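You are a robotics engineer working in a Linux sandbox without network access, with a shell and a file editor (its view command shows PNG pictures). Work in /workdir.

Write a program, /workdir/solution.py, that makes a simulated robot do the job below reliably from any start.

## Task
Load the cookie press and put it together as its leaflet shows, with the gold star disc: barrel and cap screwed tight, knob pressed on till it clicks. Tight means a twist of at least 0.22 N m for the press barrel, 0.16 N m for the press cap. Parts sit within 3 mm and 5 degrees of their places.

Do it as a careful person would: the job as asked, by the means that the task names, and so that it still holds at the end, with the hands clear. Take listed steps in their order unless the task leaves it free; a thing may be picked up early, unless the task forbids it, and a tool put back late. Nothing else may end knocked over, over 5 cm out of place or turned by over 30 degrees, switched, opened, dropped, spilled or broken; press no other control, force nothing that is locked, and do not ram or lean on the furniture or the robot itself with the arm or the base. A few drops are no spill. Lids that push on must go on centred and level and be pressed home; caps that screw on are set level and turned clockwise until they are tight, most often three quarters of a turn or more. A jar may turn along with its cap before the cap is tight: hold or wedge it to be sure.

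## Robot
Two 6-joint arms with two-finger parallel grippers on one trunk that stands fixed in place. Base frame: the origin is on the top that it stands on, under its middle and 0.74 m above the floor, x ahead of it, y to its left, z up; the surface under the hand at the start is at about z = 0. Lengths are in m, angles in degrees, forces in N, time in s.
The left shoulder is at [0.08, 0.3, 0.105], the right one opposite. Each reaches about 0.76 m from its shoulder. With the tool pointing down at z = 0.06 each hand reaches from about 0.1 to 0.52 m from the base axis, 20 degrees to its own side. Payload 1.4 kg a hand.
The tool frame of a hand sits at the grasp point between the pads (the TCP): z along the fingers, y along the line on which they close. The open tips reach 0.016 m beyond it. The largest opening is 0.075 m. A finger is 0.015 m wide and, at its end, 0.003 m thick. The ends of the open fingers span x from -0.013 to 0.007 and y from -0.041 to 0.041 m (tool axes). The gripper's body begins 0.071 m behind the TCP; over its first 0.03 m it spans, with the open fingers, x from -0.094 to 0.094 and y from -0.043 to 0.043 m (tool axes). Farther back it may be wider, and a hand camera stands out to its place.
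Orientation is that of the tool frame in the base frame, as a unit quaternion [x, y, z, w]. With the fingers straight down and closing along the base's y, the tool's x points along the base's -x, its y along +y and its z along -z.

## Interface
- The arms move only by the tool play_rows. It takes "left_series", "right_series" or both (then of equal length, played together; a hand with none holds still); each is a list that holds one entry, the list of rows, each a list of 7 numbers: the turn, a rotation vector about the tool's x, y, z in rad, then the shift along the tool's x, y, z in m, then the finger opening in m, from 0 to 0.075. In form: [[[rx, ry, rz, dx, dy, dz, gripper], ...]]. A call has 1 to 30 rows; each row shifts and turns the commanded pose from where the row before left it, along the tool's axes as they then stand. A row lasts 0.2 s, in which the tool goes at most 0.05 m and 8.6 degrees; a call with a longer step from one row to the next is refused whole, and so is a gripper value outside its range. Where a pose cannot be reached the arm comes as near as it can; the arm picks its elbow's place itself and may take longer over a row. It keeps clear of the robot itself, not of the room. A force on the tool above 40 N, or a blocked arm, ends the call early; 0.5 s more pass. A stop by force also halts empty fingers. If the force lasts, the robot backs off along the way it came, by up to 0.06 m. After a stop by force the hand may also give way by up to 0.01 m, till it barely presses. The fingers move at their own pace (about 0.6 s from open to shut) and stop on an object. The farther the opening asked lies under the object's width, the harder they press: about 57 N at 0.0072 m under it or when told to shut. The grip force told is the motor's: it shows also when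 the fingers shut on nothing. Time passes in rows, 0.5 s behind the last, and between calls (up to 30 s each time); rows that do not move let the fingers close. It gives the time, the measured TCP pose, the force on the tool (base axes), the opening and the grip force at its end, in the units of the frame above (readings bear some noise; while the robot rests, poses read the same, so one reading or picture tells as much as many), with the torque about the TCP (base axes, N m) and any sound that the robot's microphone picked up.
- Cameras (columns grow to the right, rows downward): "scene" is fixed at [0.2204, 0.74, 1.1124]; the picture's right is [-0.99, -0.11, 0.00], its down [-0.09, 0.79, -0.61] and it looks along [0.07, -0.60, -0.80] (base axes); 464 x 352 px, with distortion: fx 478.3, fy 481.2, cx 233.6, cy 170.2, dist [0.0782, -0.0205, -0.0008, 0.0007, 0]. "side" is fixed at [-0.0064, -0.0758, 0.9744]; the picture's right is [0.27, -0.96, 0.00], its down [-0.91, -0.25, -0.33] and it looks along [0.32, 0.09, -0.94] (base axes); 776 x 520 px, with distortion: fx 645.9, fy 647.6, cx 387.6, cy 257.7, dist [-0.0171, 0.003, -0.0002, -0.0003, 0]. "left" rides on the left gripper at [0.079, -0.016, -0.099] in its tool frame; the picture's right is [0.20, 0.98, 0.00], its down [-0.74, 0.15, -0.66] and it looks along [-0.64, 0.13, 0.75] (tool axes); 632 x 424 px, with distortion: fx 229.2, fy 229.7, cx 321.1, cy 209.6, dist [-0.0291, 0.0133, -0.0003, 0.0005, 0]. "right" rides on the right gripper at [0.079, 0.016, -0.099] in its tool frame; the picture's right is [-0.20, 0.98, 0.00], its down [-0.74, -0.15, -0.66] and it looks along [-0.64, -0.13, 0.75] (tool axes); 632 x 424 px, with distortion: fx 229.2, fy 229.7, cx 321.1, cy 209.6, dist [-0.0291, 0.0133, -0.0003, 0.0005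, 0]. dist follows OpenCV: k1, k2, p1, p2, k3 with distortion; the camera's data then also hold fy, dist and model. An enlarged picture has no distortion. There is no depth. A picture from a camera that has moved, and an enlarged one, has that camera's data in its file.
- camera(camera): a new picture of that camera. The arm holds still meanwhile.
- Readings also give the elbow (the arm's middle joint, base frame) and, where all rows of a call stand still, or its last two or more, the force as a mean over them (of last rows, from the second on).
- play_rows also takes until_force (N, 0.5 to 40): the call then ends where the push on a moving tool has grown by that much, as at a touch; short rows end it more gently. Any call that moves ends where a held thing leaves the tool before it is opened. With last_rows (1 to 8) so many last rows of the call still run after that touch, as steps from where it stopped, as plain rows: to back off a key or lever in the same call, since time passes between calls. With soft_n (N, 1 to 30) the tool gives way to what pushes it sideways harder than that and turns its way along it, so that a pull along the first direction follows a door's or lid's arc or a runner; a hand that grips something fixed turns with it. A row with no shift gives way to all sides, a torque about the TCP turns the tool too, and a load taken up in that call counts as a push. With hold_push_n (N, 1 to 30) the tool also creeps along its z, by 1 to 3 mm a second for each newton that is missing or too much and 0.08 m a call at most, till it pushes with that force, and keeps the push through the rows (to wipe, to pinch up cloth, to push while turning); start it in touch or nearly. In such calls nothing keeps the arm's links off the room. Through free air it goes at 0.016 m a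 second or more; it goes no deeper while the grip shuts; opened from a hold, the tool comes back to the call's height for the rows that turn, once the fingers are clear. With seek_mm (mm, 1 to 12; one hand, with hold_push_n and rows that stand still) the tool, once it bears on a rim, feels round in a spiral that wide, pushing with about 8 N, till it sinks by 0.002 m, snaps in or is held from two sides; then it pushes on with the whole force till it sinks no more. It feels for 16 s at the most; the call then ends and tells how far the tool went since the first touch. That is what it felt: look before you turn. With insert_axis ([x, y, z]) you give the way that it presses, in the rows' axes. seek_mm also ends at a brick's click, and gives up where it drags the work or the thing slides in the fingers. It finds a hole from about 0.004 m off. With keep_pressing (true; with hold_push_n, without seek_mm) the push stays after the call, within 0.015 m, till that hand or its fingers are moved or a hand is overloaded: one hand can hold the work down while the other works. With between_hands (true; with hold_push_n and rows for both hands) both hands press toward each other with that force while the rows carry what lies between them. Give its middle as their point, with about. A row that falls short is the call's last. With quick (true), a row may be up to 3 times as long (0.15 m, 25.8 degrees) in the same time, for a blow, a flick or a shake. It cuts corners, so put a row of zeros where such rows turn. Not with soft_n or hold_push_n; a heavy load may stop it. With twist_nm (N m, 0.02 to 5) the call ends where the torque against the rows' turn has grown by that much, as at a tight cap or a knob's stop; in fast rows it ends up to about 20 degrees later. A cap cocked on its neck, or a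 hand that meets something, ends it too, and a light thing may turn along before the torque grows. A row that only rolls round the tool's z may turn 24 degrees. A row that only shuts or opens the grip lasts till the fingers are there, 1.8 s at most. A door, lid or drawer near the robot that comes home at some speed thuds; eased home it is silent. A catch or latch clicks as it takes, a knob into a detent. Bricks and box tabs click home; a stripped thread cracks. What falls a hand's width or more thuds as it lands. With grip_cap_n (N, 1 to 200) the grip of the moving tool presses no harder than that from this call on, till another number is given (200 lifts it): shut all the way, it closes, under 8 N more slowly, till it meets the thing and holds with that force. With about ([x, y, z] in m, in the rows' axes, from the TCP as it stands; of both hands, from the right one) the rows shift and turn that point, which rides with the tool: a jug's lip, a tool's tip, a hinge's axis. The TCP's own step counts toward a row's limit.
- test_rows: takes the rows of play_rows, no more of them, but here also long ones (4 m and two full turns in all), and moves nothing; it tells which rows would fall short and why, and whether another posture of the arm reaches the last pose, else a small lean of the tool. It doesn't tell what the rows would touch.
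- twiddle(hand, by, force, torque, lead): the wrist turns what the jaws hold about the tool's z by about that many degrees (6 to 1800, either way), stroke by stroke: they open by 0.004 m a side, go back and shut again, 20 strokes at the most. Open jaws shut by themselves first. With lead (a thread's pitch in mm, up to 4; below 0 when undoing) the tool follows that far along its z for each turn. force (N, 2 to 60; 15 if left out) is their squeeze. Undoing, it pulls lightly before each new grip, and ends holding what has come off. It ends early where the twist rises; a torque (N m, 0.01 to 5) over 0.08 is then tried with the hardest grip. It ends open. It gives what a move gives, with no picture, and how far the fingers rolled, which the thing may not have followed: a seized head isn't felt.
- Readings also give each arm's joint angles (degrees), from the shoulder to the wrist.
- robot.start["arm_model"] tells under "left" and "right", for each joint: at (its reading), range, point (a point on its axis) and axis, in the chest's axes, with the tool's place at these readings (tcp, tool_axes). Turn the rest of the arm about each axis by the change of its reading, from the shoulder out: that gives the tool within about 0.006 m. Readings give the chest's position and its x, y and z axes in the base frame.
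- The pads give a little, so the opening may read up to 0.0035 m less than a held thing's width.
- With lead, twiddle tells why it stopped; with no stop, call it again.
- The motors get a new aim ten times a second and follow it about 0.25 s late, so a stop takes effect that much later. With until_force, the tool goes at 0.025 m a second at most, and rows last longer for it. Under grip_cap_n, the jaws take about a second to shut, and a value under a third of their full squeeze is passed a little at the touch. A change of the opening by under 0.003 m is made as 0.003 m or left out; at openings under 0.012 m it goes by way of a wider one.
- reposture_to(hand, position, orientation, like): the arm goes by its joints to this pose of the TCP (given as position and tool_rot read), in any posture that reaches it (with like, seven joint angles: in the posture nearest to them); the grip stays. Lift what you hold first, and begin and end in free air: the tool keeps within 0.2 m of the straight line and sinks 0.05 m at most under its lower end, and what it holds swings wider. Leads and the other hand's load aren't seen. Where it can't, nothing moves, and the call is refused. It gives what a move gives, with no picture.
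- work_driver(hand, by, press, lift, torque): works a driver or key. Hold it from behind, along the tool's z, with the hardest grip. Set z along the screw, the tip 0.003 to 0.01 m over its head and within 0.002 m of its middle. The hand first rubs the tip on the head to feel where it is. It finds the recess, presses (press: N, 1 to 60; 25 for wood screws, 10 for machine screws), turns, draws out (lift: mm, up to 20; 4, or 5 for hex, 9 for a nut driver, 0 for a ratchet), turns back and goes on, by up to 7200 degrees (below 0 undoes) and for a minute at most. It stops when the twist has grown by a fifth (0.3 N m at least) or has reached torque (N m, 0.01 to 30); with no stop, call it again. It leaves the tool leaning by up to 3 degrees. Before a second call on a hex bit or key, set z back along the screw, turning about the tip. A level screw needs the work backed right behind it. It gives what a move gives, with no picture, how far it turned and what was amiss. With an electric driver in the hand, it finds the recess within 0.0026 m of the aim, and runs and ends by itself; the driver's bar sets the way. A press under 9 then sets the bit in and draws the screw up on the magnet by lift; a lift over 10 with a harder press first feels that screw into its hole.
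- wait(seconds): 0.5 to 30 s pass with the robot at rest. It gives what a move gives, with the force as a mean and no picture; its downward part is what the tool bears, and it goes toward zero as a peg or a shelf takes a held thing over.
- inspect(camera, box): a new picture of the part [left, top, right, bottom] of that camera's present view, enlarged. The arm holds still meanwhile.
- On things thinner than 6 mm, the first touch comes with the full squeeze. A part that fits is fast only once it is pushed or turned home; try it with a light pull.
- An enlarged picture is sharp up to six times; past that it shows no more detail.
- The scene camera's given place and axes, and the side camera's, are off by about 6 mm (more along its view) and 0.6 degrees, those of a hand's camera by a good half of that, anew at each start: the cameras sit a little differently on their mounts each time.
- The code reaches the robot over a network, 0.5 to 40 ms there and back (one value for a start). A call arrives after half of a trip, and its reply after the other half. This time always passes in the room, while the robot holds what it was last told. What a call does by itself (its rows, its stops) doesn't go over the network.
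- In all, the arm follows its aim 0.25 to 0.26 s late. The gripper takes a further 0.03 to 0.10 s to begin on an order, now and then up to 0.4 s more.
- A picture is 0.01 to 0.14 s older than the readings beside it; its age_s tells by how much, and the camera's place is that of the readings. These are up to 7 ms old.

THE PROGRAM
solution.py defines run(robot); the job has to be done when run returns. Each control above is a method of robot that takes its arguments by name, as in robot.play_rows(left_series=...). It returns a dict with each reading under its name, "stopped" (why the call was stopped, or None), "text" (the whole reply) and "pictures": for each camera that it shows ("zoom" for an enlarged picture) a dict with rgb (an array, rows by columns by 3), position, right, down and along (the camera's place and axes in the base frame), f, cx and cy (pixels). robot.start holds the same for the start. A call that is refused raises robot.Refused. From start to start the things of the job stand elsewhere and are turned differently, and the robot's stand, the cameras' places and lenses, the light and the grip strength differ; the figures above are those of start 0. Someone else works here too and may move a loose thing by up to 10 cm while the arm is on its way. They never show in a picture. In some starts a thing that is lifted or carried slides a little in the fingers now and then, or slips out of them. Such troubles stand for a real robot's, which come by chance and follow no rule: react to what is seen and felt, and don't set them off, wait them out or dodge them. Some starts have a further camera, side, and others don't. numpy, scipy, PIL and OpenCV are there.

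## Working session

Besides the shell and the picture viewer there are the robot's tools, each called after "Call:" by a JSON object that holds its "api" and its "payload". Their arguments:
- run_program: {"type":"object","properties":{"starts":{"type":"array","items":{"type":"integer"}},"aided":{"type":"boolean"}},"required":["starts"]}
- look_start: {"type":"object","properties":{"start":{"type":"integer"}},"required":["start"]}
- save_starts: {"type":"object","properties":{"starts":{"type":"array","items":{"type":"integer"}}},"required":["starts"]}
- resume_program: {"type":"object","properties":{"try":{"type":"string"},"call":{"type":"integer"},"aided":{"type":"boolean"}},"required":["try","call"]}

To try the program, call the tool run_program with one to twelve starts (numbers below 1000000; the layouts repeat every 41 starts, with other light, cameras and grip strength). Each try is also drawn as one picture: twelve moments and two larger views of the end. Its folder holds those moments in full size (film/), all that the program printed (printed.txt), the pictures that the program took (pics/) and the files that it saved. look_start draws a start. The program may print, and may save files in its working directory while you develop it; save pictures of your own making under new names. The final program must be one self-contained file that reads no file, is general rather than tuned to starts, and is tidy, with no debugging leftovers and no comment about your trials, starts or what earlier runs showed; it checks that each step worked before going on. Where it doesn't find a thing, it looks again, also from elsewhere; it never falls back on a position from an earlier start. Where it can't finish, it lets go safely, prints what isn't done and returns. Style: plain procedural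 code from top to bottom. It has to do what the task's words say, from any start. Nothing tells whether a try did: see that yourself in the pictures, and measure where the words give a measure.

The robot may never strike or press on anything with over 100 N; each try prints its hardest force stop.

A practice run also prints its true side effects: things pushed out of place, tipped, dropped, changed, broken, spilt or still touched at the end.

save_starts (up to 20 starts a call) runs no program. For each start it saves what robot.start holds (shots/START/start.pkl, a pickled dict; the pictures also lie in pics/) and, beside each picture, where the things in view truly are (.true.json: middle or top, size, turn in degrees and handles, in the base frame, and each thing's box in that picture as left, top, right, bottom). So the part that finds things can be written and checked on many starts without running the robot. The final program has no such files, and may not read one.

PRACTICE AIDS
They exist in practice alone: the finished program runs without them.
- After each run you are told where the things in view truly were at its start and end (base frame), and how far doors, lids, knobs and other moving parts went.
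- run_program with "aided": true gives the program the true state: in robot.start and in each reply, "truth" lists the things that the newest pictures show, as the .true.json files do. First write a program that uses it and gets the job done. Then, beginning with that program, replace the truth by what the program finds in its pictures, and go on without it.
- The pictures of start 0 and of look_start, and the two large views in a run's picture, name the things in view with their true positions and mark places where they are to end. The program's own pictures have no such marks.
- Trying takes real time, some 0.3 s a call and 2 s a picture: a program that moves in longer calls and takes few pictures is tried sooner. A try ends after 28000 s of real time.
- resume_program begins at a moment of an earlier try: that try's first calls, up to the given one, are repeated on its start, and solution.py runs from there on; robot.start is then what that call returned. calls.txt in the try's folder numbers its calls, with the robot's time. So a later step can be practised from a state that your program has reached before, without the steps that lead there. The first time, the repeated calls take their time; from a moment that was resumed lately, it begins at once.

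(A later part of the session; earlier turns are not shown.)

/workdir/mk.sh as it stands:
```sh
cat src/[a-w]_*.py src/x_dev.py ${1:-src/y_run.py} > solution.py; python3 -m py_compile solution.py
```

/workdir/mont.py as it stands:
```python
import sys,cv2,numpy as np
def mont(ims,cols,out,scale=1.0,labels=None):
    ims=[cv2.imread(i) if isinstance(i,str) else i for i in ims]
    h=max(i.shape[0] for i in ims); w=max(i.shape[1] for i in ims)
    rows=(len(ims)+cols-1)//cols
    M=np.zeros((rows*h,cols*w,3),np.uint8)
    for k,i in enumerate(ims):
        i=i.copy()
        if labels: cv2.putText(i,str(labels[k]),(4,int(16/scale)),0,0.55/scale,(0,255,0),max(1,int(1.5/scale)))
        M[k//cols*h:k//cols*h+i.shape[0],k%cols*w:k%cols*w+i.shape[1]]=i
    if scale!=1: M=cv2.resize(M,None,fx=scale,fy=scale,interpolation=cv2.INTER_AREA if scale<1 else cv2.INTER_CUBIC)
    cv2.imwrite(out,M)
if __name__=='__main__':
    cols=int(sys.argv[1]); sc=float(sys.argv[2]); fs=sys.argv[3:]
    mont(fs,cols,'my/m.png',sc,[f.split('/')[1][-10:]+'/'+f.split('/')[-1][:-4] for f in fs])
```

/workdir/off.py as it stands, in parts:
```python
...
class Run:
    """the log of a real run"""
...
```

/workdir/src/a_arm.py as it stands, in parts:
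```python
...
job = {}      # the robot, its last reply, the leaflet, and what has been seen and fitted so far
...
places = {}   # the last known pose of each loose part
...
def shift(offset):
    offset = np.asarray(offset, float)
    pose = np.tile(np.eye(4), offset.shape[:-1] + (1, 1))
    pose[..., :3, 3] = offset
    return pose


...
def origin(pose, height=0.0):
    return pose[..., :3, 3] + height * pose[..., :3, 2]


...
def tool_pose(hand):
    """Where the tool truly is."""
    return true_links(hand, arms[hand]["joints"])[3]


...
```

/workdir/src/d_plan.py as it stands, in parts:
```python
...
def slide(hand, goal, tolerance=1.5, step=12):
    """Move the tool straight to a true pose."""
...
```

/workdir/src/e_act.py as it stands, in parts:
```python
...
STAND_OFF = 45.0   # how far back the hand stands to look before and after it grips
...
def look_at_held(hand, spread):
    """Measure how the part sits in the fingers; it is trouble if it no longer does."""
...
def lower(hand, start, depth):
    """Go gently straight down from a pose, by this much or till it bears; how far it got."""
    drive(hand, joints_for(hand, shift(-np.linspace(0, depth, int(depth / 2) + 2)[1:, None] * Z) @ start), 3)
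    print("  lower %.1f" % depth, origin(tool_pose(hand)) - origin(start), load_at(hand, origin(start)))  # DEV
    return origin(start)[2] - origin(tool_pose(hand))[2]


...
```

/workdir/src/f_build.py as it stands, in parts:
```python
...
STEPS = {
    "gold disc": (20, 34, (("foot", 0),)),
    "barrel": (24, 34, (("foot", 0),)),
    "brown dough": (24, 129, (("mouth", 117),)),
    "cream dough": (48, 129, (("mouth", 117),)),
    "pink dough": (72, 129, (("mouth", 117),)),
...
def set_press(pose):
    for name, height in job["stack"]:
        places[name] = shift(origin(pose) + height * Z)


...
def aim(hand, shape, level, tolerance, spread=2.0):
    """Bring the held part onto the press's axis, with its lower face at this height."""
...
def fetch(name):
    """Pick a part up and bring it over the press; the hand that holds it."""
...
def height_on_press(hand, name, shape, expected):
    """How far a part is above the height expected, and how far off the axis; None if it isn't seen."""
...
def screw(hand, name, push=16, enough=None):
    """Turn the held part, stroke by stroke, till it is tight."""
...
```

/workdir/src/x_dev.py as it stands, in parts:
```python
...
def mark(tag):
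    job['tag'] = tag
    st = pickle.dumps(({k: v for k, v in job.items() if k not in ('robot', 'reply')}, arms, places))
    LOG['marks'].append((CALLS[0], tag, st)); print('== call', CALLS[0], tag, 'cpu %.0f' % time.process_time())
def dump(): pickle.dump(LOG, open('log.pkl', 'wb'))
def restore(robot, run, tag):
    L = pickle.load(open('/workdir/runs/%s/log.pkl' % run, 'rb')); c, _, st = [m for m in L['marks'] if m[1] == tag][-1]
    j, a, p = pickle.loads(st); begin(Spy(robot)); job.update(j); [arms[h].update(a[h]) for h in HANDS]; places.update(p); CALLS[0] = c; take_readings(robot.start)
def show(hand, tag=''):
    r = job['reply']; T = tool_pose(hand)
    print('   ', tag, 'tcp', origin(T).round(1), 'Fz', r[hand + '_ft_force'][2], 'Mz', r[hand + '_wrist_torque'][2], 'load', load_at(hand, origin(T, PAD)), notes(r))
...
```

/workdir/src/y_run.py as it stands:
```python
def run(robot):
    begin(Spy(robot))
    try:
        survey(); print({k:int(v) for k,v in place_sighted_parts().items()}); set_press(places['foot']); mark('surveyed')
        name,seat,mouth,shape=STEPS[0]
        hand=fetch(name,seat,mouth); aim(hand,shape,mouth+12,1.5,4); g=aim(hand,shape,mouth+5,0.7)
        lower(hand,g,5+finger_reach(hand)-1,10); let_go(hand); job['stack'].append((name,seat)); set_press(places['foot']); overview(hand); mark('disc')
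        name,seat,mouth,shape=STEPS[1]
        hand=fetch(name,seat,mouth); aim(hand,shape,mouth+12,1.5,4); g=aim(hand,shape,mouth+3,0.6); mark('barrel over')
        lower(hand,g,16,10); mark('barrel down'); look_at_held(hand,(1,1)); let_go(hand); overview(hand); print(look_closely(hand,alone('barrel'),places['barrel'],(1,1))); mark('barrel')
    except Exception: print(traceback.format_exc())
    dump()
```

```bash
cd /workdir && cat src/d_plan.py
```

```text
# ---------------------------------------------------------------- keeping clear

# Balls that enclose a link, with some room to spare: x, y, z and radius in the link's frame.
UPPER_BALLS = np.array([(0, 0, z, 45) for z in (0, 70, 140, 205, 264)])
FORE_BALLS = np.array([(-45, 0, 50, 50), (-35, 0, 120, 42), (-18, 0, 190, 42), (0, 0, 252, 50)])
WRIST_BALLS = np.array([(0, 0, 74, 48), (-45, 0, 74, 42), (-80, 0, 74, 42)])
PALM_BALLS = np.array([(-44, 0, -135, 42), (-44, 0, -100, 42), (20, 0, -112, 22), (48, 0, -112, 22)]
                      + [(x, y, -74, 24) for x in (-80, -44, -8) for y in (-30, 0, 30)])
FINGER_BALLS = np.array([(5, 1.5, 13.5, 2.5), (-5, 1.5, 13.5, 2.5), (4, 2.5, 4, 4), (-12, 2.5, 2, 4),
                         (2, 4, -10, 6.5), (-14, 4, -12, 6.5), (-27, 4, -12, 6.5), (-2, 10, -28, 11),
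                         (-22, 10, -30, 11), (-41, 10, -30, 11), (-5, 14, -48, 15), (-33, 14, -50, 15),
                         (-60, 14, -48, 15), (-84, 14, -58, 15)])
STAND_BALLS = np.array([(60, y, z, 52) for y in (-300, 300) for z in (20, 70)]
                       + [(-50, 0, z, 55) for z in range(40, 500, 80)])
BOARD = np.array([125.0, 85.0, 10.0])
WALL = 690.0
LEAFLET_WIDTH, LEAFLET_LENGTH, LEAFLET_LEAN = 420.0, 300.0, 28.0


def arm_balls(hand, joints, gap):
    """Centres and radii of the balls about an arm, from the shoulder out to what it holds."""
    upper, fore, wrist, tool = true_links(hand, joints)
    fingers = FINGER_BALLS + [0, gap / 2, 0, 0]
    on_tool = [PALM_BALLS, [(*origin(MOUNT[hand]), 36)], fingers, fingers * [1, -1, 1, 1]]
    if arms[hand]["held"]:
        name, grasp = arms[hand]["held"]
        heights = np.linspace(8, LENGTH[name] - 8, int(LENGTH[name] / 25) + 1)
        on_tool.append([(*origin(grasp, height), RADIUS[name] + 2) for height in heights])
    groups = ((upper, UPPER_BALLS), (fore, FORE_BALLS), (wrist, WRIST_BALLS), (tool, np.vstack(on_tool)))
    return (np.concatenate([apply(link, balls[:, :3]) for link, balls in groups], axis=-2),
            np.concatenate([balls[:, 3] for link, balls in groups]))


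@lru_cache(maxsize=None)
def distances_around(name):
    """The distance from a part, holes left out, as a map over height and radius in mm."""
    inside = np.zeros((330, 140), np.uint8)
    cv2.fillPoly(inside, [np.int32(16 * (np.array(SECTIONS[name])[:, :2] + [0, 110]))], 1, shift=4)
    inside = np.maximum.accumulate(inside[:, ::-1], axis=1)[:, ::-1]
    return cv2.distanceTransform(np.uint8(inside == 0), cv2.DIST_L2, 5)


def box_distance(pose, low, high, points):
    local = apply(inv(pose), points)
    outside = np.maximum(low - local, local - high)
    return norm(np.maximum(outside, 0), axis=-1) + np.minimum(outside.max(axis=-1), 0)


def room_at(points):
    """The distance from these points to the things on the table."""
    room = WALL - points[..., 0]
    for name, pose in places.items():
        local = apply(inv(pose), points)
        row = np.clip(local[..., 2] + 110.5, 0, 329).astype(int)
        column = np.clip(np.hypot(local[..., 0], local[..., 1]) + 0.5, 0, 139).astype(int)
        room = np.minimum(room, distances_around(name)[row, column])
    for pose in job["boards"]:
        room = np.minimum(room, box_distance(pose, -BOARD - 3, BOARD + [3, 3, 0], points))
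    if job["leaflet"] is not None:
        half = LEAFLET_WIDTH / 2 + 6
        room = np.minimum(room, box_distance(job["leaflet"], (-6, -half, -300), (300, half, LEAFLET_LENGTH + 6), points))
    return room


def room_around(hand, joints, gap):
    """The distance from each ball of this arm to anything else, for one posture or many."""
    centres, radii = arm_balls(hand, joints, gap)
    room = np.minimum(centres[..., 2], room_at(centres))
    other = other_hand(hand)
    others = np.vstack([STAND_BALLS, np.column_stack(arm_balls(other, posture(other, PARKED), 75))])
    others = others[others[:, 3] > 30]
    number = np.arange(len(radii))
    for mine, balls, sizes in (
            ((number >= len(UPPER_BALLS)) & (radii > 12), others[:, :3], others[:, 3]),
            ((number >= len(UPPER_BALLS) + len(FORE_BALLS)) & (radii > 12), centres[..., :4, :], radii[:4])):
        apart = norm(centres[..., mine, None, :] - balls[..., None, :, :], axis=-1) - sizes
        room[..., mine] = np.minimum(room[..., mine], apart.min(axis=-1))
    return room - radii


def clearance(hand, joints, gap):
    return room_around(hand, joints, gap).min(axis=-1)


# ---------------------------------------------------------------- moving

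# Postures of the right arm; the left arm's are their mirror images.
PARKED = (-30, -5, 92, 83, 0, 0)
VIEWS = [(41, -17, 106, 79, -11, 42), (52, 11, 69, 81, -10, 69), (45, 6, 92, 56, -35, 100),
         (61, -9, 112, 83, 44, -79), (35, -20, 116, 79, 45, -96), (7, -7, 110, 83, 40, -99)]
JOINT_WEIGHTS = np.array([1.0, 1.0, 0.8, 0.5, 0.5, 0.3])


def other_hand(hand):
    return HANDS[1 - HANDS.index(hand)]


def posture(hand, joints):
    return np.array(joints, float) * (1 if hand == "right" else np.array([-1, 1, 1, 1, -1, -1]))


def joint_distance(one, other):
    return norm((one - other) * JOINT_WEIGHTS, axis=-1)


def find_path(hand, goal):
    """Postures that lead to the goal clear of everything, or None."""
    start, gap = arms[hand]["joints"], arms[hand]["gap"]
    start_room, goal_room = clearance(hand, np.array([start, goal]), gap) - 1.5
    random = job["random"]
    nodes = start + random.uniform(-0.1, 1.1, (400, 1)).clip(0, 1) * (goal - start)
    nodes += random.normal(size=(400, 6)) * random.uniform(0.2, 1.5, (400, 1)) * [15, 15, 18, 22, 22, 25]
    nodes = nodes[joint_room(nodes) > 3]
    nodes = np.vstack([start, goal, nodes[clearance(hand, nodes, gap) > 18][:90]])
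    lengths = joint_distance(nodes[:, None], nodes) + 5
    checked = set()
    for _ in range(300):
        before = dijkstra(lengths, indices=1, return_predecessors=True)[1]
        if before[0] < 0:
            break
        route = [0]
        while route[-1] != 1:
            route.append(before[route[-1]])
        for one, other in set(zip(route, route[1:])) - checked:
            line = np.linspace(nodes[one], nodes[other], int(lengths[one, other] / 1.2))
            needed = np.minimum(start_room + joint_distance(line, start), goal_room + joint_distance(line, goal))
            if np.any(clearance(hand, line, gap) < np.minimum(needed, 14)):
                lengths[one, other] = lengths[other, one] = 0
                break
            checked.add((one, other))
        else:
            return list(nodes[route[1:]])
    return None


def miss(hand, goal):
    """By how many mm and degrees the tool reads off this posture."""
    move = inv(links(hand, arms[hand]["joints"])[3]) @ links(hand, goal)[3]
    return norm(origin(move)), norm(turn_of(move))


def settle(hand, goal, tolerance):
    """The joints stick short of their command, so lead it a little beyond what is missing."""
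    for _ in range(6):
        distance, angle = miss(hand, goal)
        if distance < tolerance and angle < tolerance:
            break
        lead = np.clip(arms[hand]["command"] - arms[hand]["joints"], -1.2, 1.2)
        drive(hand, [goal + lead], 10)


def travel(hand, goal):
    """Go to a posture by a free way, with the other arm parked."""
    other = other_hand(hand)
    if job["busy"] == other:
        travel(other, posture(other, PARKED))
    job["busy"] = hand
    for _ in range(4):
        path = find_path(hand, goal)
        if path:
            stopped = drive(hand, path, 20 if arms[hand]["held"] else 30)
            if stopped and stopped != "out of reach":
                raise Trouble(f"the {hand} arm was stopped on its way: {stopped}")
            settle(hand, goal, 3)
            if miss(hand, goal)[0] < 8:
                return
            relax(hand)
    raise Trouble(f"the {hand} arm finds no way")


def straight_path(hand, goal):
    """Postures that take the tool in a straight line to this true pose."""
    start = tool_pose(hand)
    move = inv(start) @ goal
    shares = np.linspace(0, 1, int(max(norm(origin(move)) / 10, norm(turn_of(move)) / 6)) + 2)[1:]
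    path = joints_for(hand, start @ shift(shares[:, None] * origin(move)) @ spin(turn_of(move), shares))
    if joint_room(path).min() < -1:
        raise Trouble(f"the {hand} arm can't reach that far")
    return path


def slide(hand, goal, tolerance=1.5, step=12):
    """Move the tool straight to a true pose."""
    path = straight_path(hand, goal)
    stopped = drive(hand, path, step)
    if not stopped and miss(hand, path[-1])[0] < 8:
        settle(hand, path[-1], tolerance)
    if stopped or miss(hand, path[-1])[0] > tolerance + 3:
        relax(hand)
        raise Trouble(f"the {hand} hand did not get there: {stopped or 'it met something'}")


def survey():
    """Look over the table with both hands' cameras."""
    for hand in HANDS:
        slide(hand, shift([-25, 0, 20]) @ tool_pose(hand) @ spin(Y, -10), 5)
        drive(hand, [posture(hand, PARKED)], 30)
    overviews = []
    for hand in HANDS:
        calibrate_mount(hand)
        for view in VIEWS:
            travel(hand, posture(hand, view))
            survey_view(hand, overviews)
    find_board(overviews, ("cap", "collar"))
    find_board(overviews, ("gold disc", "silver disc", "black disc"))


def begin(robot):
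    job.update(robot=robot, random=np.random.default_rng(1), leaflet=None, boards=[], sightings=[], busy=None,
               stack=[("foot", 0.0)], failures=0)
    places.clear()
    for hand in HANDS:
        arms[hand] = {"error": USUAL_ERROR, "mount": MOUNT[hand], "opening": 75.0, "held": None, "wood": []}
    take_readings(robot.start)
    for hand in HANDS:
        arms[hand]["command"] = arms[hand]["joints"]
```

```bash
cd /workdir && cat src/e_act.py
```

```text
# ---------------------------------------------------------------- picking up and putting down

# For each part: the heights at which it may be gripped, its width there, and the squeeze in N.
GRIPS = {
    "gold disc": ((8.5, 10), 45.6, 20),
    "barrel": ((92, 80, 68), 47.3, 60),
    "brown dough": ((20, 22, 15), 39, 20),
    "cream dough": ((20, 22, 15), 39, 20),
    "pink dough": ((20, 22, 15), 39, 20),
    "plunger": ((58, 48, 32), 11, 30),
    "cap": ((12, 14), 56.9, 60),
    "collar": ((12, 14), 26, 20),
    "knob": ((20, 22, 24), 38, 50),
}
SOFT = ("brown dough", "cream dough", "pink dough")  # these are squashed by 4 mm and no more
EITHER_WAY_UP = (*SOFT, "gold disc", "collar")
PAD = 8.0          # from the tool's origin to the middle of the pads
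STAND_OFF = 45.0   # how far back the hand stands to look before and after it grips
ROLLS = np.arange(0.0, 360.0, 10.0)
# With a positive lean the camera sees past the held part's side, down to where it is to go.
FITTING_LEANS = np.array([10, 17, 24, 31, 38, 45])
ALL_LEANS = np.r_[-66, -59, -52, -45, -38, -30, -20, -10, 0, FITTING_LEANS, 52, 60, 68]


def opening_for(name):
    return min(75.0, GRIPS[name][1] + 18)


def grasp_poses(height, leans):
    """The tool in a part's frame, with the pads at this height and leaning about their line."""
    return shift(height * Z) @ spin(Y, 180.0 - leans) @ shift(-PAD * Z)


def posture_costs(hand, stages, gap):
    """What it costs to pass through these tool poses, listed stage by stage; infinite if it can't."""
    joints = joints_for(hand, np.array(stages))
    slack = np.minimum(joint_room(joints), np.nan_to_num(joints[..., 2]) - 30).min(axis=0)
    costs = np.full(slack.shape, np.inf)
    usable = slack > 4
    if usable.any():
        joints = joints[:, usable]
        room = room_around(hand, joints, gap).min(axis=0)
        awkward = ((joints[0] - [0, 20, 90, 55, 0, 0]) / [120, 70, 90, 110, 70, 130]) ** 2
        costs[usable] = np.where(room.min(axis=-1) > 0, np.exp(-room / 6).sum(axis=-1) / 2
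                                 + 8 / slack[usable] + awkward.sum(axis=-1), np.inf)
    return costs


def plan_grasp(name, goal_stages, goal_costs, leans):
    """The best hand, pose, grasp and goal for taking a part to one of these goals, or None."""
    poses = [places[name]]
    if name in EITHER_WAY_UP:
        poses.append(places[name] @ shift(LENGTH[name] * Z) @ spin(X, 180))
        poses = [pose for pose in poses if axis_of(pose)[2] > -0.5]
    poses = np.concatenate([pose @ spin(Z, ROLLS) for pose in poses])
    best, plan = np.inf, None
    for hand in HANDS:
        for rank, height in enumerate(GRIPS[name][0]):
            grasps = grasp_poses(height, leans)
            tools = poses @ grasps[:, None]
            picks = posture_costs(hand, [tools, tools @ shift(-STAND_OFF * Z), shift(STAND_OFF * Z) @ tools],
                                  opening_for(name))
            picks += 6 * tools[..., 2, 1] ** 2 + job["failures"] * job["random"].uniform(0, 1.5, picks.shape)
            possible = np.isfinite(picks).any(axis=1)
            if possible.any():
                grasps, picks = grasps[possible], picks[possible]
                stages = [goals @ grasps[:, None] for goals in goal_stages]
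                puts = posture_costs(hand, [*stages, stages[0] @ shift(-STAND_OFF * Z)], opening_for(name))
                puts += goal_costs + 6 * stages[0][..., 2, 1] ** 2
                costs = picks.min(axis=1) + puts.min(axis=1) + ((leans[possible] - 22) / 40) ** 2 + rank
                k = costs.argmin()
                if costs[k] < best:
                    best, plan = costs[k], (hand, poses[picks[k].argmin()], grasps[k], goal_stages[0][puts[k].argmin()])
    print("  plan", name, plan and (plan[0], joints_for(plan[0], plan[1] @ plan[2]).round(), joints_for(plan[0], plan[3] @ plan[2]).round(), round(atan(-plan[2][0, 2], -plan[2][2, 2])), round(origin(plan[2], PAD)[2]), origin(plan[3]).round()), round(best, 1))  # DEV
    return plan


def nearest_like(pose, reference):
    """The same pose of a round part, rolled about its axis to be as near the reference as can be."""
    return shift(origin(pose)) @ swing(axis_of(reference), axis_of(pose)) @ shift(-origin(reference)) @ reference


def search(name):
    """Find a part again: from where the busy hand is, then from the views over the table."""
    last = origin(places.pop(name)) if name in places else np.array([330.0, 0.0, 0.0])
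    views = [(hand, posture(hand, view)) for hand in HANDS for view in VIEWS]
    eyes = [true_links(hand, joints)[3] @ MOUNT[hand] @ spin(X, 20) for hand, joints in views]
    order = np.argsort([angle_between(axis_of(eye), last - origin(eye)) + norm(last - origin(eye)) / 8 for eye in eyes])
    best, best_rating = None, 0.0
    for hand, joints in [(job["busy"], None)] + [views[k] for k in order]:
        if joints is not None:
            if clearance(hand, joints, arms[hand]["gap"]) < 15:
                continue
            travel(hand, joints)
        for pose, rating in detect(without_leaflet(overview(hand)), name):
            if rating > best_rating and is_resting(name, pose) and not is_taken(name, pose):
                best, best_rating = pose, rating
        if best_rating > 0.62:
            break
    if best is None:
        raise Trouble(f"the {name} is nowhere to be seen")
    places[name] = best
    print("  found", name, origin(best), axis_of(best), round(best_rating, 2))  # DEV


def look_at_held(hand, spread):
    """Measure how the part sits in the fingers; it is trouble if it no longer does."""
    name, grasp = arms[hand]["held"]
    tool, width = tool_pose(hand), GRIPS[name][1]
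    if abs(arms[hand]["gap"] + 1.5 - width) < 4.5:
        picture = close_up(hand, origin(tool @ grasp, LENGTH[name] / 2), np.hypot(RADIUS[name], LENGTH[name] / 2) + 10)
        if name in SOFT:
            picture["eye"] = tool @ np.diag([1, width / (arms[hand]["gap"] + 0.7), 1, 1]) @ inv(tool) @ picture["eye"]
        for distance, angle in (spread, (5, 12)):
            pose, rating = fit_shape(picture, alone(name), tool @ grasp, (distance, angle))
            if rating < 0.55 or norm(origin(inv(tool) @ pose) - origin(grasp)) > 1: print("  held", name, round(rating, 2), origin(inv(tool) @ pose), axis_of(inv(tool) @ pose), "was", origin(grasp), "gap %.1f" % arms[hand]["gap"])  # DEV
            if rating > 0.5:
                arms[hand]["held"] = name, nearest_like(inv(tool) @ pose, grasp)
                return held_pose(hand)
    raise Trouble(f"the {name} is not in the fingers")


def held_pose(hand):
    return tool_pose(hand) @ arms[hand]["held"][1]


def grip(hand, name):
    set_fingers(hand, GRIPS[name][1] - 4 if name in SOFT else 0, GRIPS[name][2])
    arms[hand]["held"] = name, inv(tool_pose(hand)) @ places.pop(name)


def pick_up(name, hand, pose, grasp):
    """Grip a part as planned and lift it; False if it is no longer where the plan had it."""
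    travel(hand, joints_for(hand, pose @ grasp @ shift(-STAND_OFF * Z)))
    set_fingers(hand, opening_for(name))
    for spread, distance in (((4, 6), 24), ((2, 3), 0)):
        seen, rating = look_closely(hand, alone(name), pose, spread)
        print("  see", name, round(rating, 2), origin(seen) - origin(pose), round(angle_between(axis_of(seen), axis_of(pose)), 1))  # DEV
        if rating < 0.48:
            slide(hand, pose @ grasp @ shift(-1.5 * STAND_OFF * Z), 5)
            search(name)
            return False
        places[name] = seen = nearest_like(seen, pose)
        if norm(origin(seen) - origin(pose)) > 12 or angle_between(axis_of(seen), axis_of(pose)) > 12:
            return False
        pose = seen
        slide(hand, pose @ grasp @ shift(-distance * Z), 1.0, 6)
    grip(hand, name)
    slide(hand, shift(STAND_OFF * Z) @ tool_pose(hand), 4)
    look_at_held(hand, (2, 5))
    return True


def release(hand):
    name = arms[hand]["held"][0]
    relax(hand)
    places[name], arms[hand]["held"] = held_pose(hand), None
    set_fingers(hand, GRIPS[name][1] + 3, GRIPS[name][2])
    set_fingers(hand, opening_for(name))


def let_go(hand):
    """Open the fingers and draw back from the part."""
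    release(hand)
    slide(hand, tool_pose(hand) @ shift(-STAND_OFF * Z), 4)


def lower(hand, start, depth):
    """Go gently straight down from a pose, by this much or till it bears; how far it got."""
    drive(hand, joints_for(hand, shift(-np.linspace(0, depth, int(depth / 2) + 2)[1:, None] * Z) @ start), 3)
    print("  lower %.1f" % depth, origin(tool_pose(hand)) - origin(start), load_at(hand, origin(start)))  # DEV
    return origin(start)[2] - origin(tool_pose(hand))[2]


def free_spots(name):
    """A few places on the bare table that have room about them, and what it costs to use them."""
    spots = np.array([(x, y, 5.0) for x in range(160, 480, 20) for y in range(-420, 440, 20)])
    room = room_at(spots) - RADIUS[name]
    reach = np.min([abs(norm(spots - base_of(hand), axis=1) - 320) for hand in HANDS], axis=0)
    costs = 6 * np.exp(-room / 25) + (reach / 120) ** 2 + norm(spots - origin(places[name]), axis=1) / 300
    costs[(room < 12) | (spots[:, 0] < 260) & (abs(abs(spots[:, 1]) - 300) < 120)] = np.inf
    chosen = []
    for k in np.argsort(costs):
        if all(norm(spots[k] - spots[other]) > 70 for other in chosen) and len(chosen) < 5:
            chosen.append(k)
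    return spots[chosen] * [1, 1, 0], costs[chosen]


def table_goals(name):
    """Poses on the table for a part: upright or, as a step toward that, on its side."""
    spots, costs = free_spots(name)
    turns = [spin(Z, ROLLS)]
    if axis_of(places[name])[2] < -0.3 and name not in EITHER_WAY_UP:
        turns = [spin(Z, ROLLS[::2]) @ spin(Y, tilt) for tilt in (-85, 85, -97, 97)]
    turns = np.concatenate(turns) @ shift(-LENGTH[name] / 2 * Z)
    turns = shift(-lowest_point(name, turns)[:, None] * Z) @ turns
    goals = shift(spots)[:, None] @ turns
    return goals.reshape(-1, 4, 4), (costs[:, None] - 10 * axis_of(turns)[:, 2]).ravel()


def put_down(hand, goal):
    """Set the held part down on the table in this pose."""
    travel(hand, joints_for(hand, shift(STAND_OFF * Z) @ goal @ inv(arms[hand]["held"][1])))
    look_at_held(hand, (2, 4))
    start = shift(6 * Z) @ goal @ inv(arms[hand]["held"][1])
    slide(hand, start, 1.5, 8)
    lower(hand, start, 12)
    let_go(hand)


def stand_up(name):
    """Move a part to a free spot, turning it upright or as near to that as one grasp allows."""
    goals, costs = table_goals(name)
    plan = plan_grasp(name, [goals, shift(STAND_OFF * Z) @ goals], costs, ALL_LEANS)
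    if plan is None:
        raise Trouble(f"no hand can take the {name}")
    hand, pose, grasp, goal = plan
    if pick_up(name, hand, pose, grasp):
        put_down(hand, goal)
        pose, rating = look_closely(hand, alone(name), places[name], (4, 8))
        print("  stood", name, round(rating, 2), origin(pose), axis_of(pose))  # DEV
        if rating > 0.55:
            places[name] = pose
        else:
            search(name)
```

```bash
cd /workdir && cat src/f_build.py src/x_dev.py e6.py off.py
```

```text
# ---------------------------------------------------------------- building the press

# The leaflet's steps: the height of each part's seat, the height at which it first meets the
# press, and the pieces of the press that it is aimed by.
STEPS = {
    "gold disc": (20, 34, (("foot", 0),)),
    "barrel": (24, 34, (("foot", 0),)),
    "brown dough": (24, 129, (("mouth", 117),)),
    "cream dough": (48, 129, (("mouth", 117),)),
    "pink dough": (72, 129, (("mouth", 117),)),
    "plunger": (96, 129, (("mouth", 117),)),
    "cap": (117, 179, (("mouth", 117), ("rod", 148))),
    "collar": (133, 179, (("cap", 117), ("rod", 148))),
    "knob": (168, 179, (("cap", 117), ("collar", 133), ("rod", 148))),
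}
TWISTS = {"barrel": 0.22, "cap": 0.16}


def set_press(pose):
    for name, height in job["stack"]:
        places[name] = shift(origin(pose) + height * Z)


def look_at_press(hand, shape, spread):
    """Measure where the press stands from some pieces of it; its pose and the rating."""
    low, high, radius = extent(shape)
    picture = close_up(hand, origin(places["foot"], (low + high) / 2), np.hypot(radius, (high - low) / 2) + 2 * spread + 4)
    if picture is None:
        return places["foot"], 0.0
    if arms[hand]["held"]:
        rings = [(r * cos(a), r * sin(a), z) for r, z, edge in SECTIONS[arms[hand]["held"][0]] for a in range(0, 360, 20)]
        cover(picture, apply(held_pose(hand), np.array(rings)))
    return fit_shape(picture, shape, places["foot"], (spread, 0.7))


def aim(hand, shape, level, tolerance, spread=2.0):
    """Bring the held part onto the press's axis, with its lower face at this height."""
    for attempt in range(6):
        held = look_at_held(hand, (1, 1.5))
        press, rating = look_at_press(hand, shape, spread)
        if rating < 0.35:
            raise Trouble("the press is not where it was")
        top = extent(shape)[1]
        set_press(shift(origin(press, top) - top * Z))
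        axis = unit(axis_of(press) + Z)
        error = origin(press, top) + (level - top) * axis - origin(held)
        print("  aim", level, round(rating, 2), error, round(angle_between(axis_of(held), axis), 2), "press", origin(places["foot"]), np.degrees(axis_of(press)[:2]))  # DEV
        goal = shift(origin(held) + error) @ swing(axis_of(held), axis) @ shift(-origin(held)) @ tool_pose(hand)
        if norm(error[:2]) < tolerance and abs(error[2]) < 2 and angle_between(axis_of(held), axis) < 1:
            break
        slide(hand, goal, 0.4)
        spread = 1.0
    return goal


def fetch(name):
    """Pick a part up and bring it over the press; the hand that holds it."""
    seat, mouth, shape = STEPS[name]
    lowest = {"gold disc": mouth + 3, "barrel": seat, "plunger": seat, "cap": seat, "collar": seat + 3, "knob": seat}.get(name, mouth - 3)
    for _ in range(7):
        if name not in places:
            search(name)
        goals = shift(origin(places["foot"], lowest)) @ spin(Z, ROLLS)
        hovers = shift((mouth + 22 - lowest) * Z) @ goals
        stages = [goals, hovers] + [goals @ spin(Z, -80)] * (name in TWISTS)
        upward = axis_of(places[name])[2]
        plan = None
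        if (abs(upward) if name in EITHER_WAY_UP else upward) > 0.75:
            plan = plan_grasp(name, stages, 0, FITTING_LEANS)
        if plan is None:
            stand_up(name)
        elif pick_up(name, *plan[:3]):
            hand, hover = plan[0], shift((mouth + 22 - lowest) * Z) @ plan[3]
            travel(hand, joints_for(hand, hover @ inv(arms[hand]["held"][1])))
            return hand
    raise Trouble(f"the {name} could not be picked up")


def finger_reach(hand):
    """The height, on the held part's axis, of the lowest corner of the fingers."""
    tips = np.array([(x, 0, 16) for x in (-7, 7)])
    return apply(inv(arms[hand]["held"][1]), tips)[:, 2].min()


def arc(hand, tool, centre, way, push):
    """Commands that carry the tool round an upright axis, pushing down, as far as there is room."""
    turns = spin(Z, way * np.arange(0.0, 131, 5))
    path = joints_for(hand, shift(centre) @ turns @ shift(-centre) @ tool)
    path = path[np.cumprod(joint_room(path) > 3) > 0]
    body = len(UPPER_BALLS) + len(FORE_BALLS) + len(WRIST_BALLS) + len(PALM_BALLS) + 1
    room = room_around(hand, path, 75)[:, :body].min(axis=1)
    commands = np.array([pushing(hand, joints, centre, -push * Z) for joints in path])
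    return commands[np.cumprod((joint_room(commands) > 1) & (room > 0)) > 0]


def turn_stroke(hand, push, enough):
    """Turn the held part clockwise as far as the arm goes, or till it resists; the twist reached."""
    centre = origin(tool_pose(hand), PAD)
    path = arc(hand, tool_pose(hand), centre, -1, push)
    twists = [0.0]
    for first in range(0, len(path), 4):
        if drive(hand, path[first:first + 4], 6):
            raise Trouble("the turn was stopped")
        felt = -load_at(hand, origin(tool_pose(hand), PAD))[5] - 0.05
        twists.append((felt + job["reply"][hand + "_wrist_torque"][2]) / 2)
        if twists[-1] > 1.3 * enough or min(twists[-2:]) > enough:
            break
    print("  stroke", len(path), np.array(twists[1:]), origin(tool_pose(hand)))  # DEV
    return max(twists[-1] / 1.3, min(twists[-2:]))


def height_on_press(hand, name, shape, expected):
    """How far a part is above the height expected, and how far off the axis; None if it isn't seen."""
    press, press_rating = look_at_press(hand, shape, 2)
    pose, rating = look_closely(hand, alone(name), press @ shift(expected * Z), (2.5, 3))
    eye, middle = apply(inv(press), np.array([origin(eye_pose(hand)), origin(pose, LENGTH[name] / 2)]))
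    ray = middle - eye
    nearest = eye - ray * (eye[:2] @ ray[:2]) / (ray[:2] @ ray[:2])
    print("  height", name, round(press_rating, 2), round(rating, 2), nearest - LENGTH[name] / 2 * Z, middle - LENGTH[name] / 2 * Z, round(angle_between(axis_of(pose), axis_of(press)), 1))  # DEV
    return nearest[2] - LENGTH[name] / 2 - expected


def screw(hand, name, push=16, enough=None):
    """Turn the held part, stroke by stroke, till it is tight."""
    enough = enough or TWISTS[name] + 0.12
    grasp = inv(arms[hand]["held"][1])
    for _ in range(10):
        twist = turn_stroke(hand, push, enough)
        release(hand)
        set_fingers(hand, 75)
        if twist >= enough:
            break
        top = origin(places[name], LENGTH[name])
        places[name] = nearest_like(shift(top - LENGTH[name] * Z), tool_pose(hand) @ inv(grasp))
        drive(hand, arc(hand, places[name] @ grasp, top, 1, 0)[:-1], 10)
        pose, rating = look_closely(hand, alone(name), places[name], (2, 2))
        print("  regrip", round(rating, 2), origin(pose))  # DEV
        if rating < 0.45:
            raise Trouble(f"the {name} is not where it was let go")
        places[name] = nearest_like(shift(origin(pose, LENGTH[name]) - LENGTH[name] * Z), tool_pose(hand) @ inv(grasp))
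        slide(hand, places[name] @ grasp, 1)
        grip(hand, name)
        relax(hand)


# ---- development only
import pickle, time, traceback
np.set_printoptions(precision=2, suppress=True, linewidth=200)
LOG = {"pics": [], "plays": [], "marks": []}
CALLS = [0]
class Spy:
    def __init__(s, r): s.r = r; s.start = r.start; s.Refused = r.Refused
    def __getattr__(s, k):
        f = getattr(s.r, k)
        def g(**kw):
            CALLS[0] += 1; r = f(**kw)
            if k == 'inspect':
                z = r['pictures']['zoom']; h = kw['camera']
                LOG['pics'].append(dict(call=CALLS[0], hand=h, box=kw['box'], q=arms[h]['joints'], gap=arms[h]['gap'], f=z['f'], cx=z['cx'], cy=z['cy'], tag=job.get('tag')))
            else:
                LOG['plays'].append((CALLS[0], k, kw, {a: b for a, b in r.items() if a != 'pictures'}))
                if r.get('stopped') or 'short' in r.get('text', '') and k != 'test_rows': print('  [%d] %s | %s' % (CALLS[0], r.get('stopped'), notes(r)))
            return r
        return g
def mark(tag):
    job['tag'] = tag
    st = pickle.dumps(({k: v for k, v in job.items() if k not in ('robot', 'reply')}, arms, places))
    LOG['marks'].append((CALLS[0], tag, st)); print('== call', CALLS[0], tag, 'cpu %.0f' % time.process_time())
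def dump(): pickle.dump(LOG, open('log.pkl', 'wb'))
def restore(robot, run, tag):
    L = pickle.load(open('/workdir/runs/%s/log.pkl' % run, 'rb')); c, _, st = [m for m in L['marks'] if m[1] == tag][-1]
    j, a, p = pickle.loads(st); begin(Spy(robot)); job.update(j); [arms[h].update(a[h]) for h in HANDS]; places.update(p); CALLS[0] = c; take_readings(robot.start)
def show(hand, tag=''):
    r = job['reply']; T = tool_pose(hand)
    print('   ', tag, 'tcp', origin(T).round(1), 'Fz', r[hand + '_ft_force'][2], 'Mz', r[hand + '_wrist_torque'][2], 'load', load_at(hand, origin(T, PAD)), notes(r))
def peek(point, half=22, cam='scene'):
    p = job['robot'].r.start['pictures'].get(cam) if 'pictures' in job['robot'].r.start else None
    c = dict(scene=([220.4, 740, 1112.4], [-0.99, -0.11, 0], [-0.09, 0.79, -0.61], [0.07, -0.6, -0.8], 479, 233.6, 170.2), side=([-6.4, -75.8, 974.4], [.27, -.96, 0], [-.91, -.25, -.33], [.32, .09, -.94], 646, 387.6, 257.7))[cam]
    d = np.array(point) - c[0]; z = d @ c[3]; u, v = c[5] + c[4] * (d @ c[1]) / z, c[6] + c[4] * (d @ c[2]) / z
    CALLS[0] += 1; z = job['robot'].r.inspect(camera=cam, box=[int(u - 1.4 * half), int(v - half), int(u + 1.4 * half), int(v + half)])['pictures']['zoom']
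    cv2.imwrite('peek%04d.png' % CALLS[0], z['rgb'][:, :, ::-1])
def notes(r): return ' / '.join(l for l in r['text'].split('\n') if not l.startswith(('time:', 'left_', 'right_', 'chest')) and 'joints allow' not in l)[:260]
def run(robot):
    restore(robot,'022_start0','barrel'); hand='right'
    try:
        for name in ('brown dough','cream dough','pink dough','plunger'):
            seat,mouth,shape=STEPS[name]
            hand=fetch(name); aim(hand,shape,mouth+12,1.5,4); g=aim(hand,shape,mouth+3,0.6); mark(name+' over')
            lower(hand,g,3+finger_reach(hand)-2 if 'dough' in name else mouth+3-seat+4); let_go(hand)
            job['stack'].append((name,seat)); set_press(places['foot']); height_on_press(hand,name,shape,seat); mark(name)
    except Exception: print(traceback.format_exc())
    dump()
# offline harness: fake robot that serves pictures from a collected survey
import os; os.environ['OMP_NUM_THREADS']='1'; os.environ['OPENBLAS_NUM_THREADS']='1'
import pickle,glob,sys,time,re
for f in sorted(glob.glob('/workdir/src/[a-w]_*.py')): exec(compile(open(f).read(),f,'exec'))
from mont import mont
cv2.setNumThreads(1)
np.set_printoptions(precision=2,suppress=True,linewidth=200)
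TRUTH=pickle.load(open('/workdir/truth.pkl','rb'))
TRUTH[7]['plunger knob']=TRUTH[7].get('plunger knob')
TRUTH[23]['cookie press leaflet']=dict(centre=[.502,-.195,.133],yaw=-91,tilt=0)
TN={'foot':'cookie press foot','gold disc':'gold star disc','silver disc':'silver sun disc','black disc':'black cross disc','barrel':'press barrel','brown dough':'brown dough round','cream dough':'cream dough round','pink dough':'pink dough round','plunger':'press plunger','cap':'press cap','collar':'orange stop collar','knob':'plunger knob'}
DATA={int(re.findall(r'start(\d+)',d)[0]):d for d in glob.glob('/workdir/runs/01[01]_start*/')}
class Fake:
    def __init__(s,n):
        s.L=pickle.load(open(DATA[n]+'log.pkl','rb')); s.F=sorted(glob.glob(DATA[n]+'pics/*zoom.png')); s.n=0
    def at(s,h,tag):
        s.i=[i for i,l in enumerate(s.L) if l['hand']==h and l['tag']==tag][0]; l=s.L[s.i]; arms[h].update(joints=l['q'],gap=l['gap']); s.mos=None
    def fing(s,h,g):
        s.i=[i for i,l in enumerate(s.L) if l['hand']==h and l['tag']=='fing'][(75,30,0).index(g)]; l=s.L[s.i]; arms[h].update(joints=l['q'],gap=l['gap'])
    def im(s,i): return cv2.imread(s.F[i])[:,:,::-1]
    def warp(s,i,f,cx,cy,size):
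        l=s.L[i]; k=f/l['f']; M=np.array([[k,0,cx-k*l['cx']],[0,k,cy-k*l['cy']]])
        im=np.float32(s.im(i)); return cv2.warpAffine(im,M,size,flags=cv2.INTER_CUBIC,borderMode=cv2.BORDER_REPLICATE),cv2.warpAffine(np.ones(im.shape[:2],np.float32),M,size,borderValue=0)
    def inspect(s,camera,box):
        l=s.L[s.i]; s.n+=1
        if list(box)==l['box']: return {'pictures':{'zoom':dict(rgb=s.im(s.i),f=l['f'],cx=l['cx'],cy=l['cy'])}}
        if s.mos is None:
            g=(450,642,416,(1264,842)); w,_=s.warp(s.i,*g); acc=w*1e-3; ws=1e-3
            for k in range(1,5):
                t,m=s.warp(s.i+k,*g); m=m[...,None]; t=t*((w*m).sum((0,1))/(t*m).sum((0,1))); acc=acc+t*m; ws=ws+m
            s.mos=acc/ws
        w,h=box[2]-box[0],box[3]-box[1]; k=min(632/w,424/h,3.5); f=229*k; cx=(321-box[0])*k; cy=(210-box[1])*k; z=f/450
        im=cv2.warpAffine(s.mos,np.array([[z,0,cx-z*642],[0,z,cy-z*416]]),(int(w*k),int(h*k)),flags=cv2.INTER_CUBIC,borderMode=cv2.BORDER_REPLICATE)
        return {'pictures':{'zoom':dict(rgb=np.uint8(np.clip(im,0,255)),f=f,cx=cx,cy=cy)}}
def set_fingers(h,g,force=0): job['robot'].fing(h,g)
def begin(n):
    pass
    job.clear(); places.clear(); job.update(robot=Fake(n),random=np.random.default_rng(0),sightings=[],leaflet=None,boards=[])
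    for h in HANDS: arms[h]=dict(opening=75,error=USUAL_ERROR.copy(),mount=MOUNT[h],held=None,wood=[])
    for h in HANDS: calibrate_mount(h)
def draw(pic,shape,pose,im=None,col=(0,255,0)):
    im=np.uint8(pic['rgb'][:,:,::-1]).copy() if im is None else im
    pose,out,up=facing(pose,pic['eye']); P,T,v=contour(shape,float(out),float(up),2.0)
    for p in project(pic,apply(pose,P[v])):
        if abs(p).max()<5000: cv2.circle(im,(int(p[0]*16),int(p[1]*16)),12,col,-1,cv2.LINE_AA,4)
    return im
def tmid(n,name):
    t=TRUTH[n].get(TN[name]); return None if t is None else np.array(t['centre'])*1000
class Run:
    """the log of a real run"""
    def __init__(s,d):
        s.d=glob.glob(f'/workdir/runs/{d}/')[0]; L=pickle.load(open(s.d+'log.pkl','rb')); s.pics,s.plays,s.marks=L['pics'],L['plays'],L['marks']; s.F=sorted(glob.glob(s.d+'pics/*zoom.png'),key=lambda f:int(os.path.basename(f).split('_')[0])); s.F=s.F[len(s.F)-len(s.pics):]; s.n=int(re.findall(r'start(\d+)',s.d)[0])%41
    def state(s,k):
        j,a,p=pickle.loads(s.marks[k][2]); job.clear(); job.update(j,robot=s); arms.update(a); places.clear(); places.update(p)
    def inspect(s,camera,box):
        l=s.pics[s.i]; return {'pictures':{'zoom':dict(rgb=cv2.imread(s.F[s.i])[:,:,::-1],f=l['f'],cx=l['cx'],cy=l['cy'])}}
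    def pic(s,i):
        s.i=i; l=s.pics[i]; arms[l['hand']].update(joints=l['q'],gap=l['gap'])
        return overview(l['hand']) if l['box']==list(WHOLE_VIEW) else take_picture(l['hand'])
    def wides(s): return [i for i,l in enumerate(s.pics) if l['box']==list(WHOLE_VIEW)]
def pose_of(r,h):
    T=shift(1000*np.array(r[h+'_position'])); T[:3,:3]=Rotation.from_quat(r[h+'_tool_rot']).as_matrix(); return T
def jac(h,q):
    T=links(h,q)[3]; Ts=links(h,q+1e-3*np.eye(6))[3]
    return np.c_[(origin(Ts)-origin(T))/1000,np.radians(turn_of(Ts@inv(T)))].T/np.radians(1e-3)
def scat(x,y,label='',w=220,h=180):
    im=np.full((h,w,3),255,np.uint8); ok=np.isfinite(x)&np.isfinite(y); x,y=x[ok],y[ok]; a,b=abs(x).max()*1.1+1e-9,abs(y).max()*1.1+1e-9
    cv2.line(im,(0,h//2),(w,h//2),(200,)*3); cv2.line(im,(w//2,0),(w//2,h),(200,)*3); cv2.rectangle(im,(0,0),(w,h),(0,0,0))
    for k,(u,v) in enumerate(zip(x,y)): cv2.circle(im,(int(w/2*(1+u/a)),int(h/2*(1-v/b))),2,(int(255*(1-k/len(x))),0,int(255*k/len(x))),-1)
    cv2.putText(im,'%s x%.2f y%.2f'%(label,a,b),(3,12),0,0.4,(0,0,0)); return im
```

```bash
cd /workdir && cat > e7.py <<'EOF'
def run(robot):
    restore(robot,'024_start0','plunger')
    try:
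        name='cap'; seat,mouth,shape=STEPS[name]
        hand=fetch(name); aim(hand,shape,mouth+12,1.5,4); g=aim(hand,shape,mouth+3,0.8); mark('cap over')
        lower(hand,g,mouth+3-140); show(hand)
        g=aim(hand,(("barrel",24),),133,0.8); show(hand)
        lower(hand,g,133-117); show(hand); print('held z',origin(look_at_held(hand,(1,1.5)))); mark('cap on')
        screw(hand,name); mark('cap screwed')
        slide(hand, tool_pose(hand) @ shift(-STAND_OFF * Z), 4)
        job['stack'].append((name,seat)); set_press(places['foot']); height_on_press(hand,name,(("foot",0),("barrel",24)),seat); mark(name)
    except Exception: print(traceback.format_exc())
    dump()
EOF
sh mk.sh e7.py
```

```text
(no output)
```

Call:
{"api": "resume_program", "payload": {"try": "024_start0", "call": 723}}

```text
start 0: the program ran to its end; ended at 669 s after 23 calls; force stops 0; side effects: press cap is still touched; picture: runs/025_start0/film.png
truly, at the start (base frame, m): cookie press foot middle [0.348, -0.004, 0.017], turned -41.0 degrees; gold star disc middle [0.355, 0.18, 0.02], turned -90.0 degrees; brown dough round middle [0.489, 0.265, 0.019], turned -69.0 degrees; cream dough round middle [0.387, 0.241, 0.022], turned -175.0 degrees; pink dough round middle [0.454, -0.054, 0.012], turned -29.0 degrees; press plunger middle [0.492, -0.292, 0.042], turned 124.0 degrees; orange stop collar middle [0.313, -0.225, 0.017], turned -96.0 degrees; press barrel middle [0.426, -0.222, 0.036], turned 176.0 degrees; press cap middle [0.341, -0.157, 0.018], turned 19.0 degrees; plunger knob middle [0.241, -0.082, 0.015], turned 135.0 degrees; dough board middle [0.355, 0.22, 0.009], turned -90.0 degrees; black cross disc middle [0.437, 0.18, 0.02],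 turned -90.0 degrees; press parts board middle [0.349, -0.182, 0.005], turned -90.0 degrees; silver sun disc middle [0.273, 0.18, 0.02], turned -90.0 degrees; cookie press leaflet middle [0.608, -0.014, 0.133], turned -92.0 degrees
truly, at the end (base frame, m): cookie press foot middle [0.351, 0.009, 0.017], turned -106.0 degrees; gold star disc middle [0.349, 0.009, 0.022], turned -150.0 degrees; brown dough round middle [0.351, 0.01, 0.036], turned -112.0 degrees; cream dough round middle [0.35, 0.009, 0.06], turned 161.0 degrees; pink dough round middle [0.35, 0.01, 0.084], turned -5.0 degrees; press plunger middle [0.351, 0.01, 0.137], turned 173.0 degrees; orange stop collar middle [0.313, -0.225, 0.017], turned -96.0 degrees; press barrel middle [0.351, 0.009, 0.076], turned -59.0 degrees; press cap middle [0.34, -0.156, 0.056], turned 19.0 degrees; plunger knob middle [0.241, -0.082, 0.015], turned 135.0 degrees; press parts board middle [0.349, -0.182, 0.005], turned -90.0 degrees; cookie press leaflet middle [0.608, -0.014, 0.133], turned -92.0 degrees; silver sun disc middle [0.273, 0.18, 0.02], turned -90.0 degrees; black cross disc middle [0.437, 0.18, 0.02], turned -90.0 degrees; dough board middle [0.355, 0.22, 0.009], turned -90.0 degrees; yellow t-shirt middle [0.147, -0.794, 0.026], its own corners (two of the hem, then the upper outer ends) [[0.033, -0.815, 0.002], [0.114, -0.815, 0.001], [0.165, -0.737, 0.004], [0.151, -0.799, 0.027]], the middle of its top edge [0.058, -0.759, 0.004], 23% lying open
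  plan cap ('left', array([-57.,  40.,  74.,  33.,   8.,   3.]), array([-47.,  11.,  92.,  47., -10., -28.]), -31, 12, array([352.,   8., 117.])) 3.4
  see cap 0.78 [ 1.03 -0.64 -0.06] 0.1
  see cap 0.79 [-0.61 -0.66 -0.3 ] 0.1
Traceback (most recent call last):
  File "solution.py", line 1446, in run
    hand=fetch(name); aim(hand,shape,mouth+12,1.5,4); g=aim(hand,shape,mouth+3,0.8); mark('cap over')
  File "solution.py", line 1331, in fetch
    elif pick_up(name, *plan[:3]):
         ~~~~~~~^^^^^^^^^^^^^^^^^
  File "solution.py", line 1181, in pick_up
    slide(hand, shift(STAND_OFF * Z) @ tool_pose(hand), 4)
    ~~~~~^^^^^^^^^^^^^^^^^^^^^^^^^^^^^^^^^^^^^^^^^^^^^^^^^
  File "solution.py", line 1004, in slide
    raise Trouble(f"the {hand} hand did not get there: {stopped or 'it met something'}")
<run_path>.Trouble: the left hand did not get there: it met something
```

```bash
cd /workdir && cat > t16.py <<'EOF'
from off import *
R=Run('025_start0')
for c,k,kw,r in R.plays:
    h='left'
    if h+'_series' in kw:
        rows=np.array(kw[h+'_series'][0]); print(c,len(rows),(rows[:,3:6].sum(0)*1000).round(1),'pos',np.array(r[h+'_position'])*1000,'F',r[h+'_ft_force'],'q',r[h+'_joint angles'],'gap',r[h+'_finger_gap'],r['stopped'])
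EOF
python3 t16.py
```

```text
725 30 [-147.7 -620.7  178.9] pos [ 327.3 -125.1   94.4] F [-1.4, 3.2, -1.1] q [56.0, 31.4, 0.0, 74.7, 41.2, 83.3, -4.5] gap 0.0572 None
726 1 [ 3.1 -5.  18.9] pos [ 326.4 -133.4   76.5] F [-4.9, 5.5, -2.4] q [56.1, 33.1, 0.0, 76.4, 37.6, 81.9, -3.5] gap 0.0572 None
727 1 [ 0.9 -3.4  2.3] pos [ 321.1 -136.9   76.7] F [1.8, -1.2, 1.0] q [56.7, 33.1, 0.0, 76.4, 37.4, 81.9, -2.9] gap 0.0572 None
728 1 [1.3 2.9 1.6] pos [ 322.2 -135.8   71.7] F [-1.6, 2.2, -0.5] q [56.5, 33.7, 0.0, 76.4, 37.5, 81.8, -2.9] gap 0.0572 None
729 1 [0. 0. 0.] pos [ 322.  -135.9   71.8] F [-0.7, 0.7, -0.6] q [56.6, 33.7, 0.0, 76.4, 37.5, 81.8, -2.9] gap 0.0751 None
730 2 [0. 0. 0.] pos [ 322.  -135.9   71.8] F [-0.8, 1.2, 0.4] q [56.6, 33.7, 0.0, 76.4, 37.5, 81.8, -2.9] gap 0.0751 None
732 4 [-2.6  2.3 17.6] pos [ 328.2 -146.1   57.6] F [-2.7, 4.4, -0.7] q [56.6, 36.9, 0.0, 74.5, 36.0, 81.8, -2.9] gap 0.0751 None
733 1 [0.4 0.8 1.2] pos [ 329.  -146.5   58.2] F [-1.1, 1.0, -0.8] q [56.7, 36.9, 0.0, 74.5, 35.8, 82.2, -2.9] gap 0.0751 None
734 1 [1.4 0.3 1.3] pos [ 329.7 -147.8   58.3] F [0.6, -1.1, 0.9] q [56.7, 36.9, 0.0, 74.6, 35.3, 82.2, -2.9] gap 0.0751 None
735 1 [2.6 0.3 0.6] pos [ 328.3 -146.2   54.1] F [-2.9, 3.7, -0.2] q [56.7, 36.9, 0.0, 75.4, 34.9, 82.1, -2.9] gap 0.0751 None
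736 1 [-1.4  0.5 -1.8] pos [ 328.9 -145.5   55.2] F [-0.9, 2.0, -1.0] q [56.6, 36.9, 0.0, 75.1, 35.5, 82.0, -3.0] gap 0.0751 None
737 1 [-1.1 -0.3 -0.6] pos [ 328.1 -146.1   56.1] F [-3.3, 6.0, -1.7] q [56.7, 36.9, 0.0, 74.8, 35.7, 82.0, -3.0] gap 0.0751 None
739 6 [-1.2 -1.  23.7] pos [ 333.4 -156.9   36.5] F [-0.5, 1.6, -0.2] q [56.8, 40.5, 0.0, 73.5, 33.3, 82.0, -2.8] gap 0.0751 None
740 1 [-0.3 -0.3  1.5] pos [ 334.4 -158.6   35.9] F [-1.5, 1.9, 0.3] q [56.8, 40.9, 0.0, 73.0, 33.3, 82.0, -2.8] gap 0.0751 None
741 1 [ 1.  -0.5 -0.1] pos [ 333.2 -160.1   36.4] F [1.0, -0.7, 0.2] q [57.1, 40.8, 0.0, 73.0, 33.1, 82.3, -2.2] gap 0.0751 None
742 1 [ 1.8  1.3 -0.2] pos [ 333.3 -158.    35.5] F [-2.5, 3.1, 0.2] q [56.9, 40.9, 0.0, 72.8, 33.6, 82.0, -2.5] gap 0.0751 None
743 1 [0. 0. 0.] pos [ 333.2 -158.3   35.5] F [1.0, -1.3, 0.3] q [57.0, 41.1, 0.0, 72.5, 33.9, 82.2, -2.6] gap 0.0556 None
744 2 [0. 0. 0.] pos [ 333.2 -158.3   35.5] F [0.0, -0.1, 0.4] q [57.0, 41.1, 0.0, 72.5, 33.9, 82.2, -2.6] gap 0.0556 None
745 5 [-26.4  -4.3 -39.1] pos [ 332.4 -156.9   72.4] F [-3.6, 5.8, -3.7] q [56.9, 40.6, 0.0, 64.7, 43.1, 82.0, -2.6] gap 0.0556 None
746 2 [ 5.3 -0.   6.3] pos [ 332.1 -157.2   73.4] F [-3.1, 6.3, -4.1] q [57.0, 40.7, 0.0, 64.3, 43.6, 82.1, -2.6] gap 0.0556 None
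```

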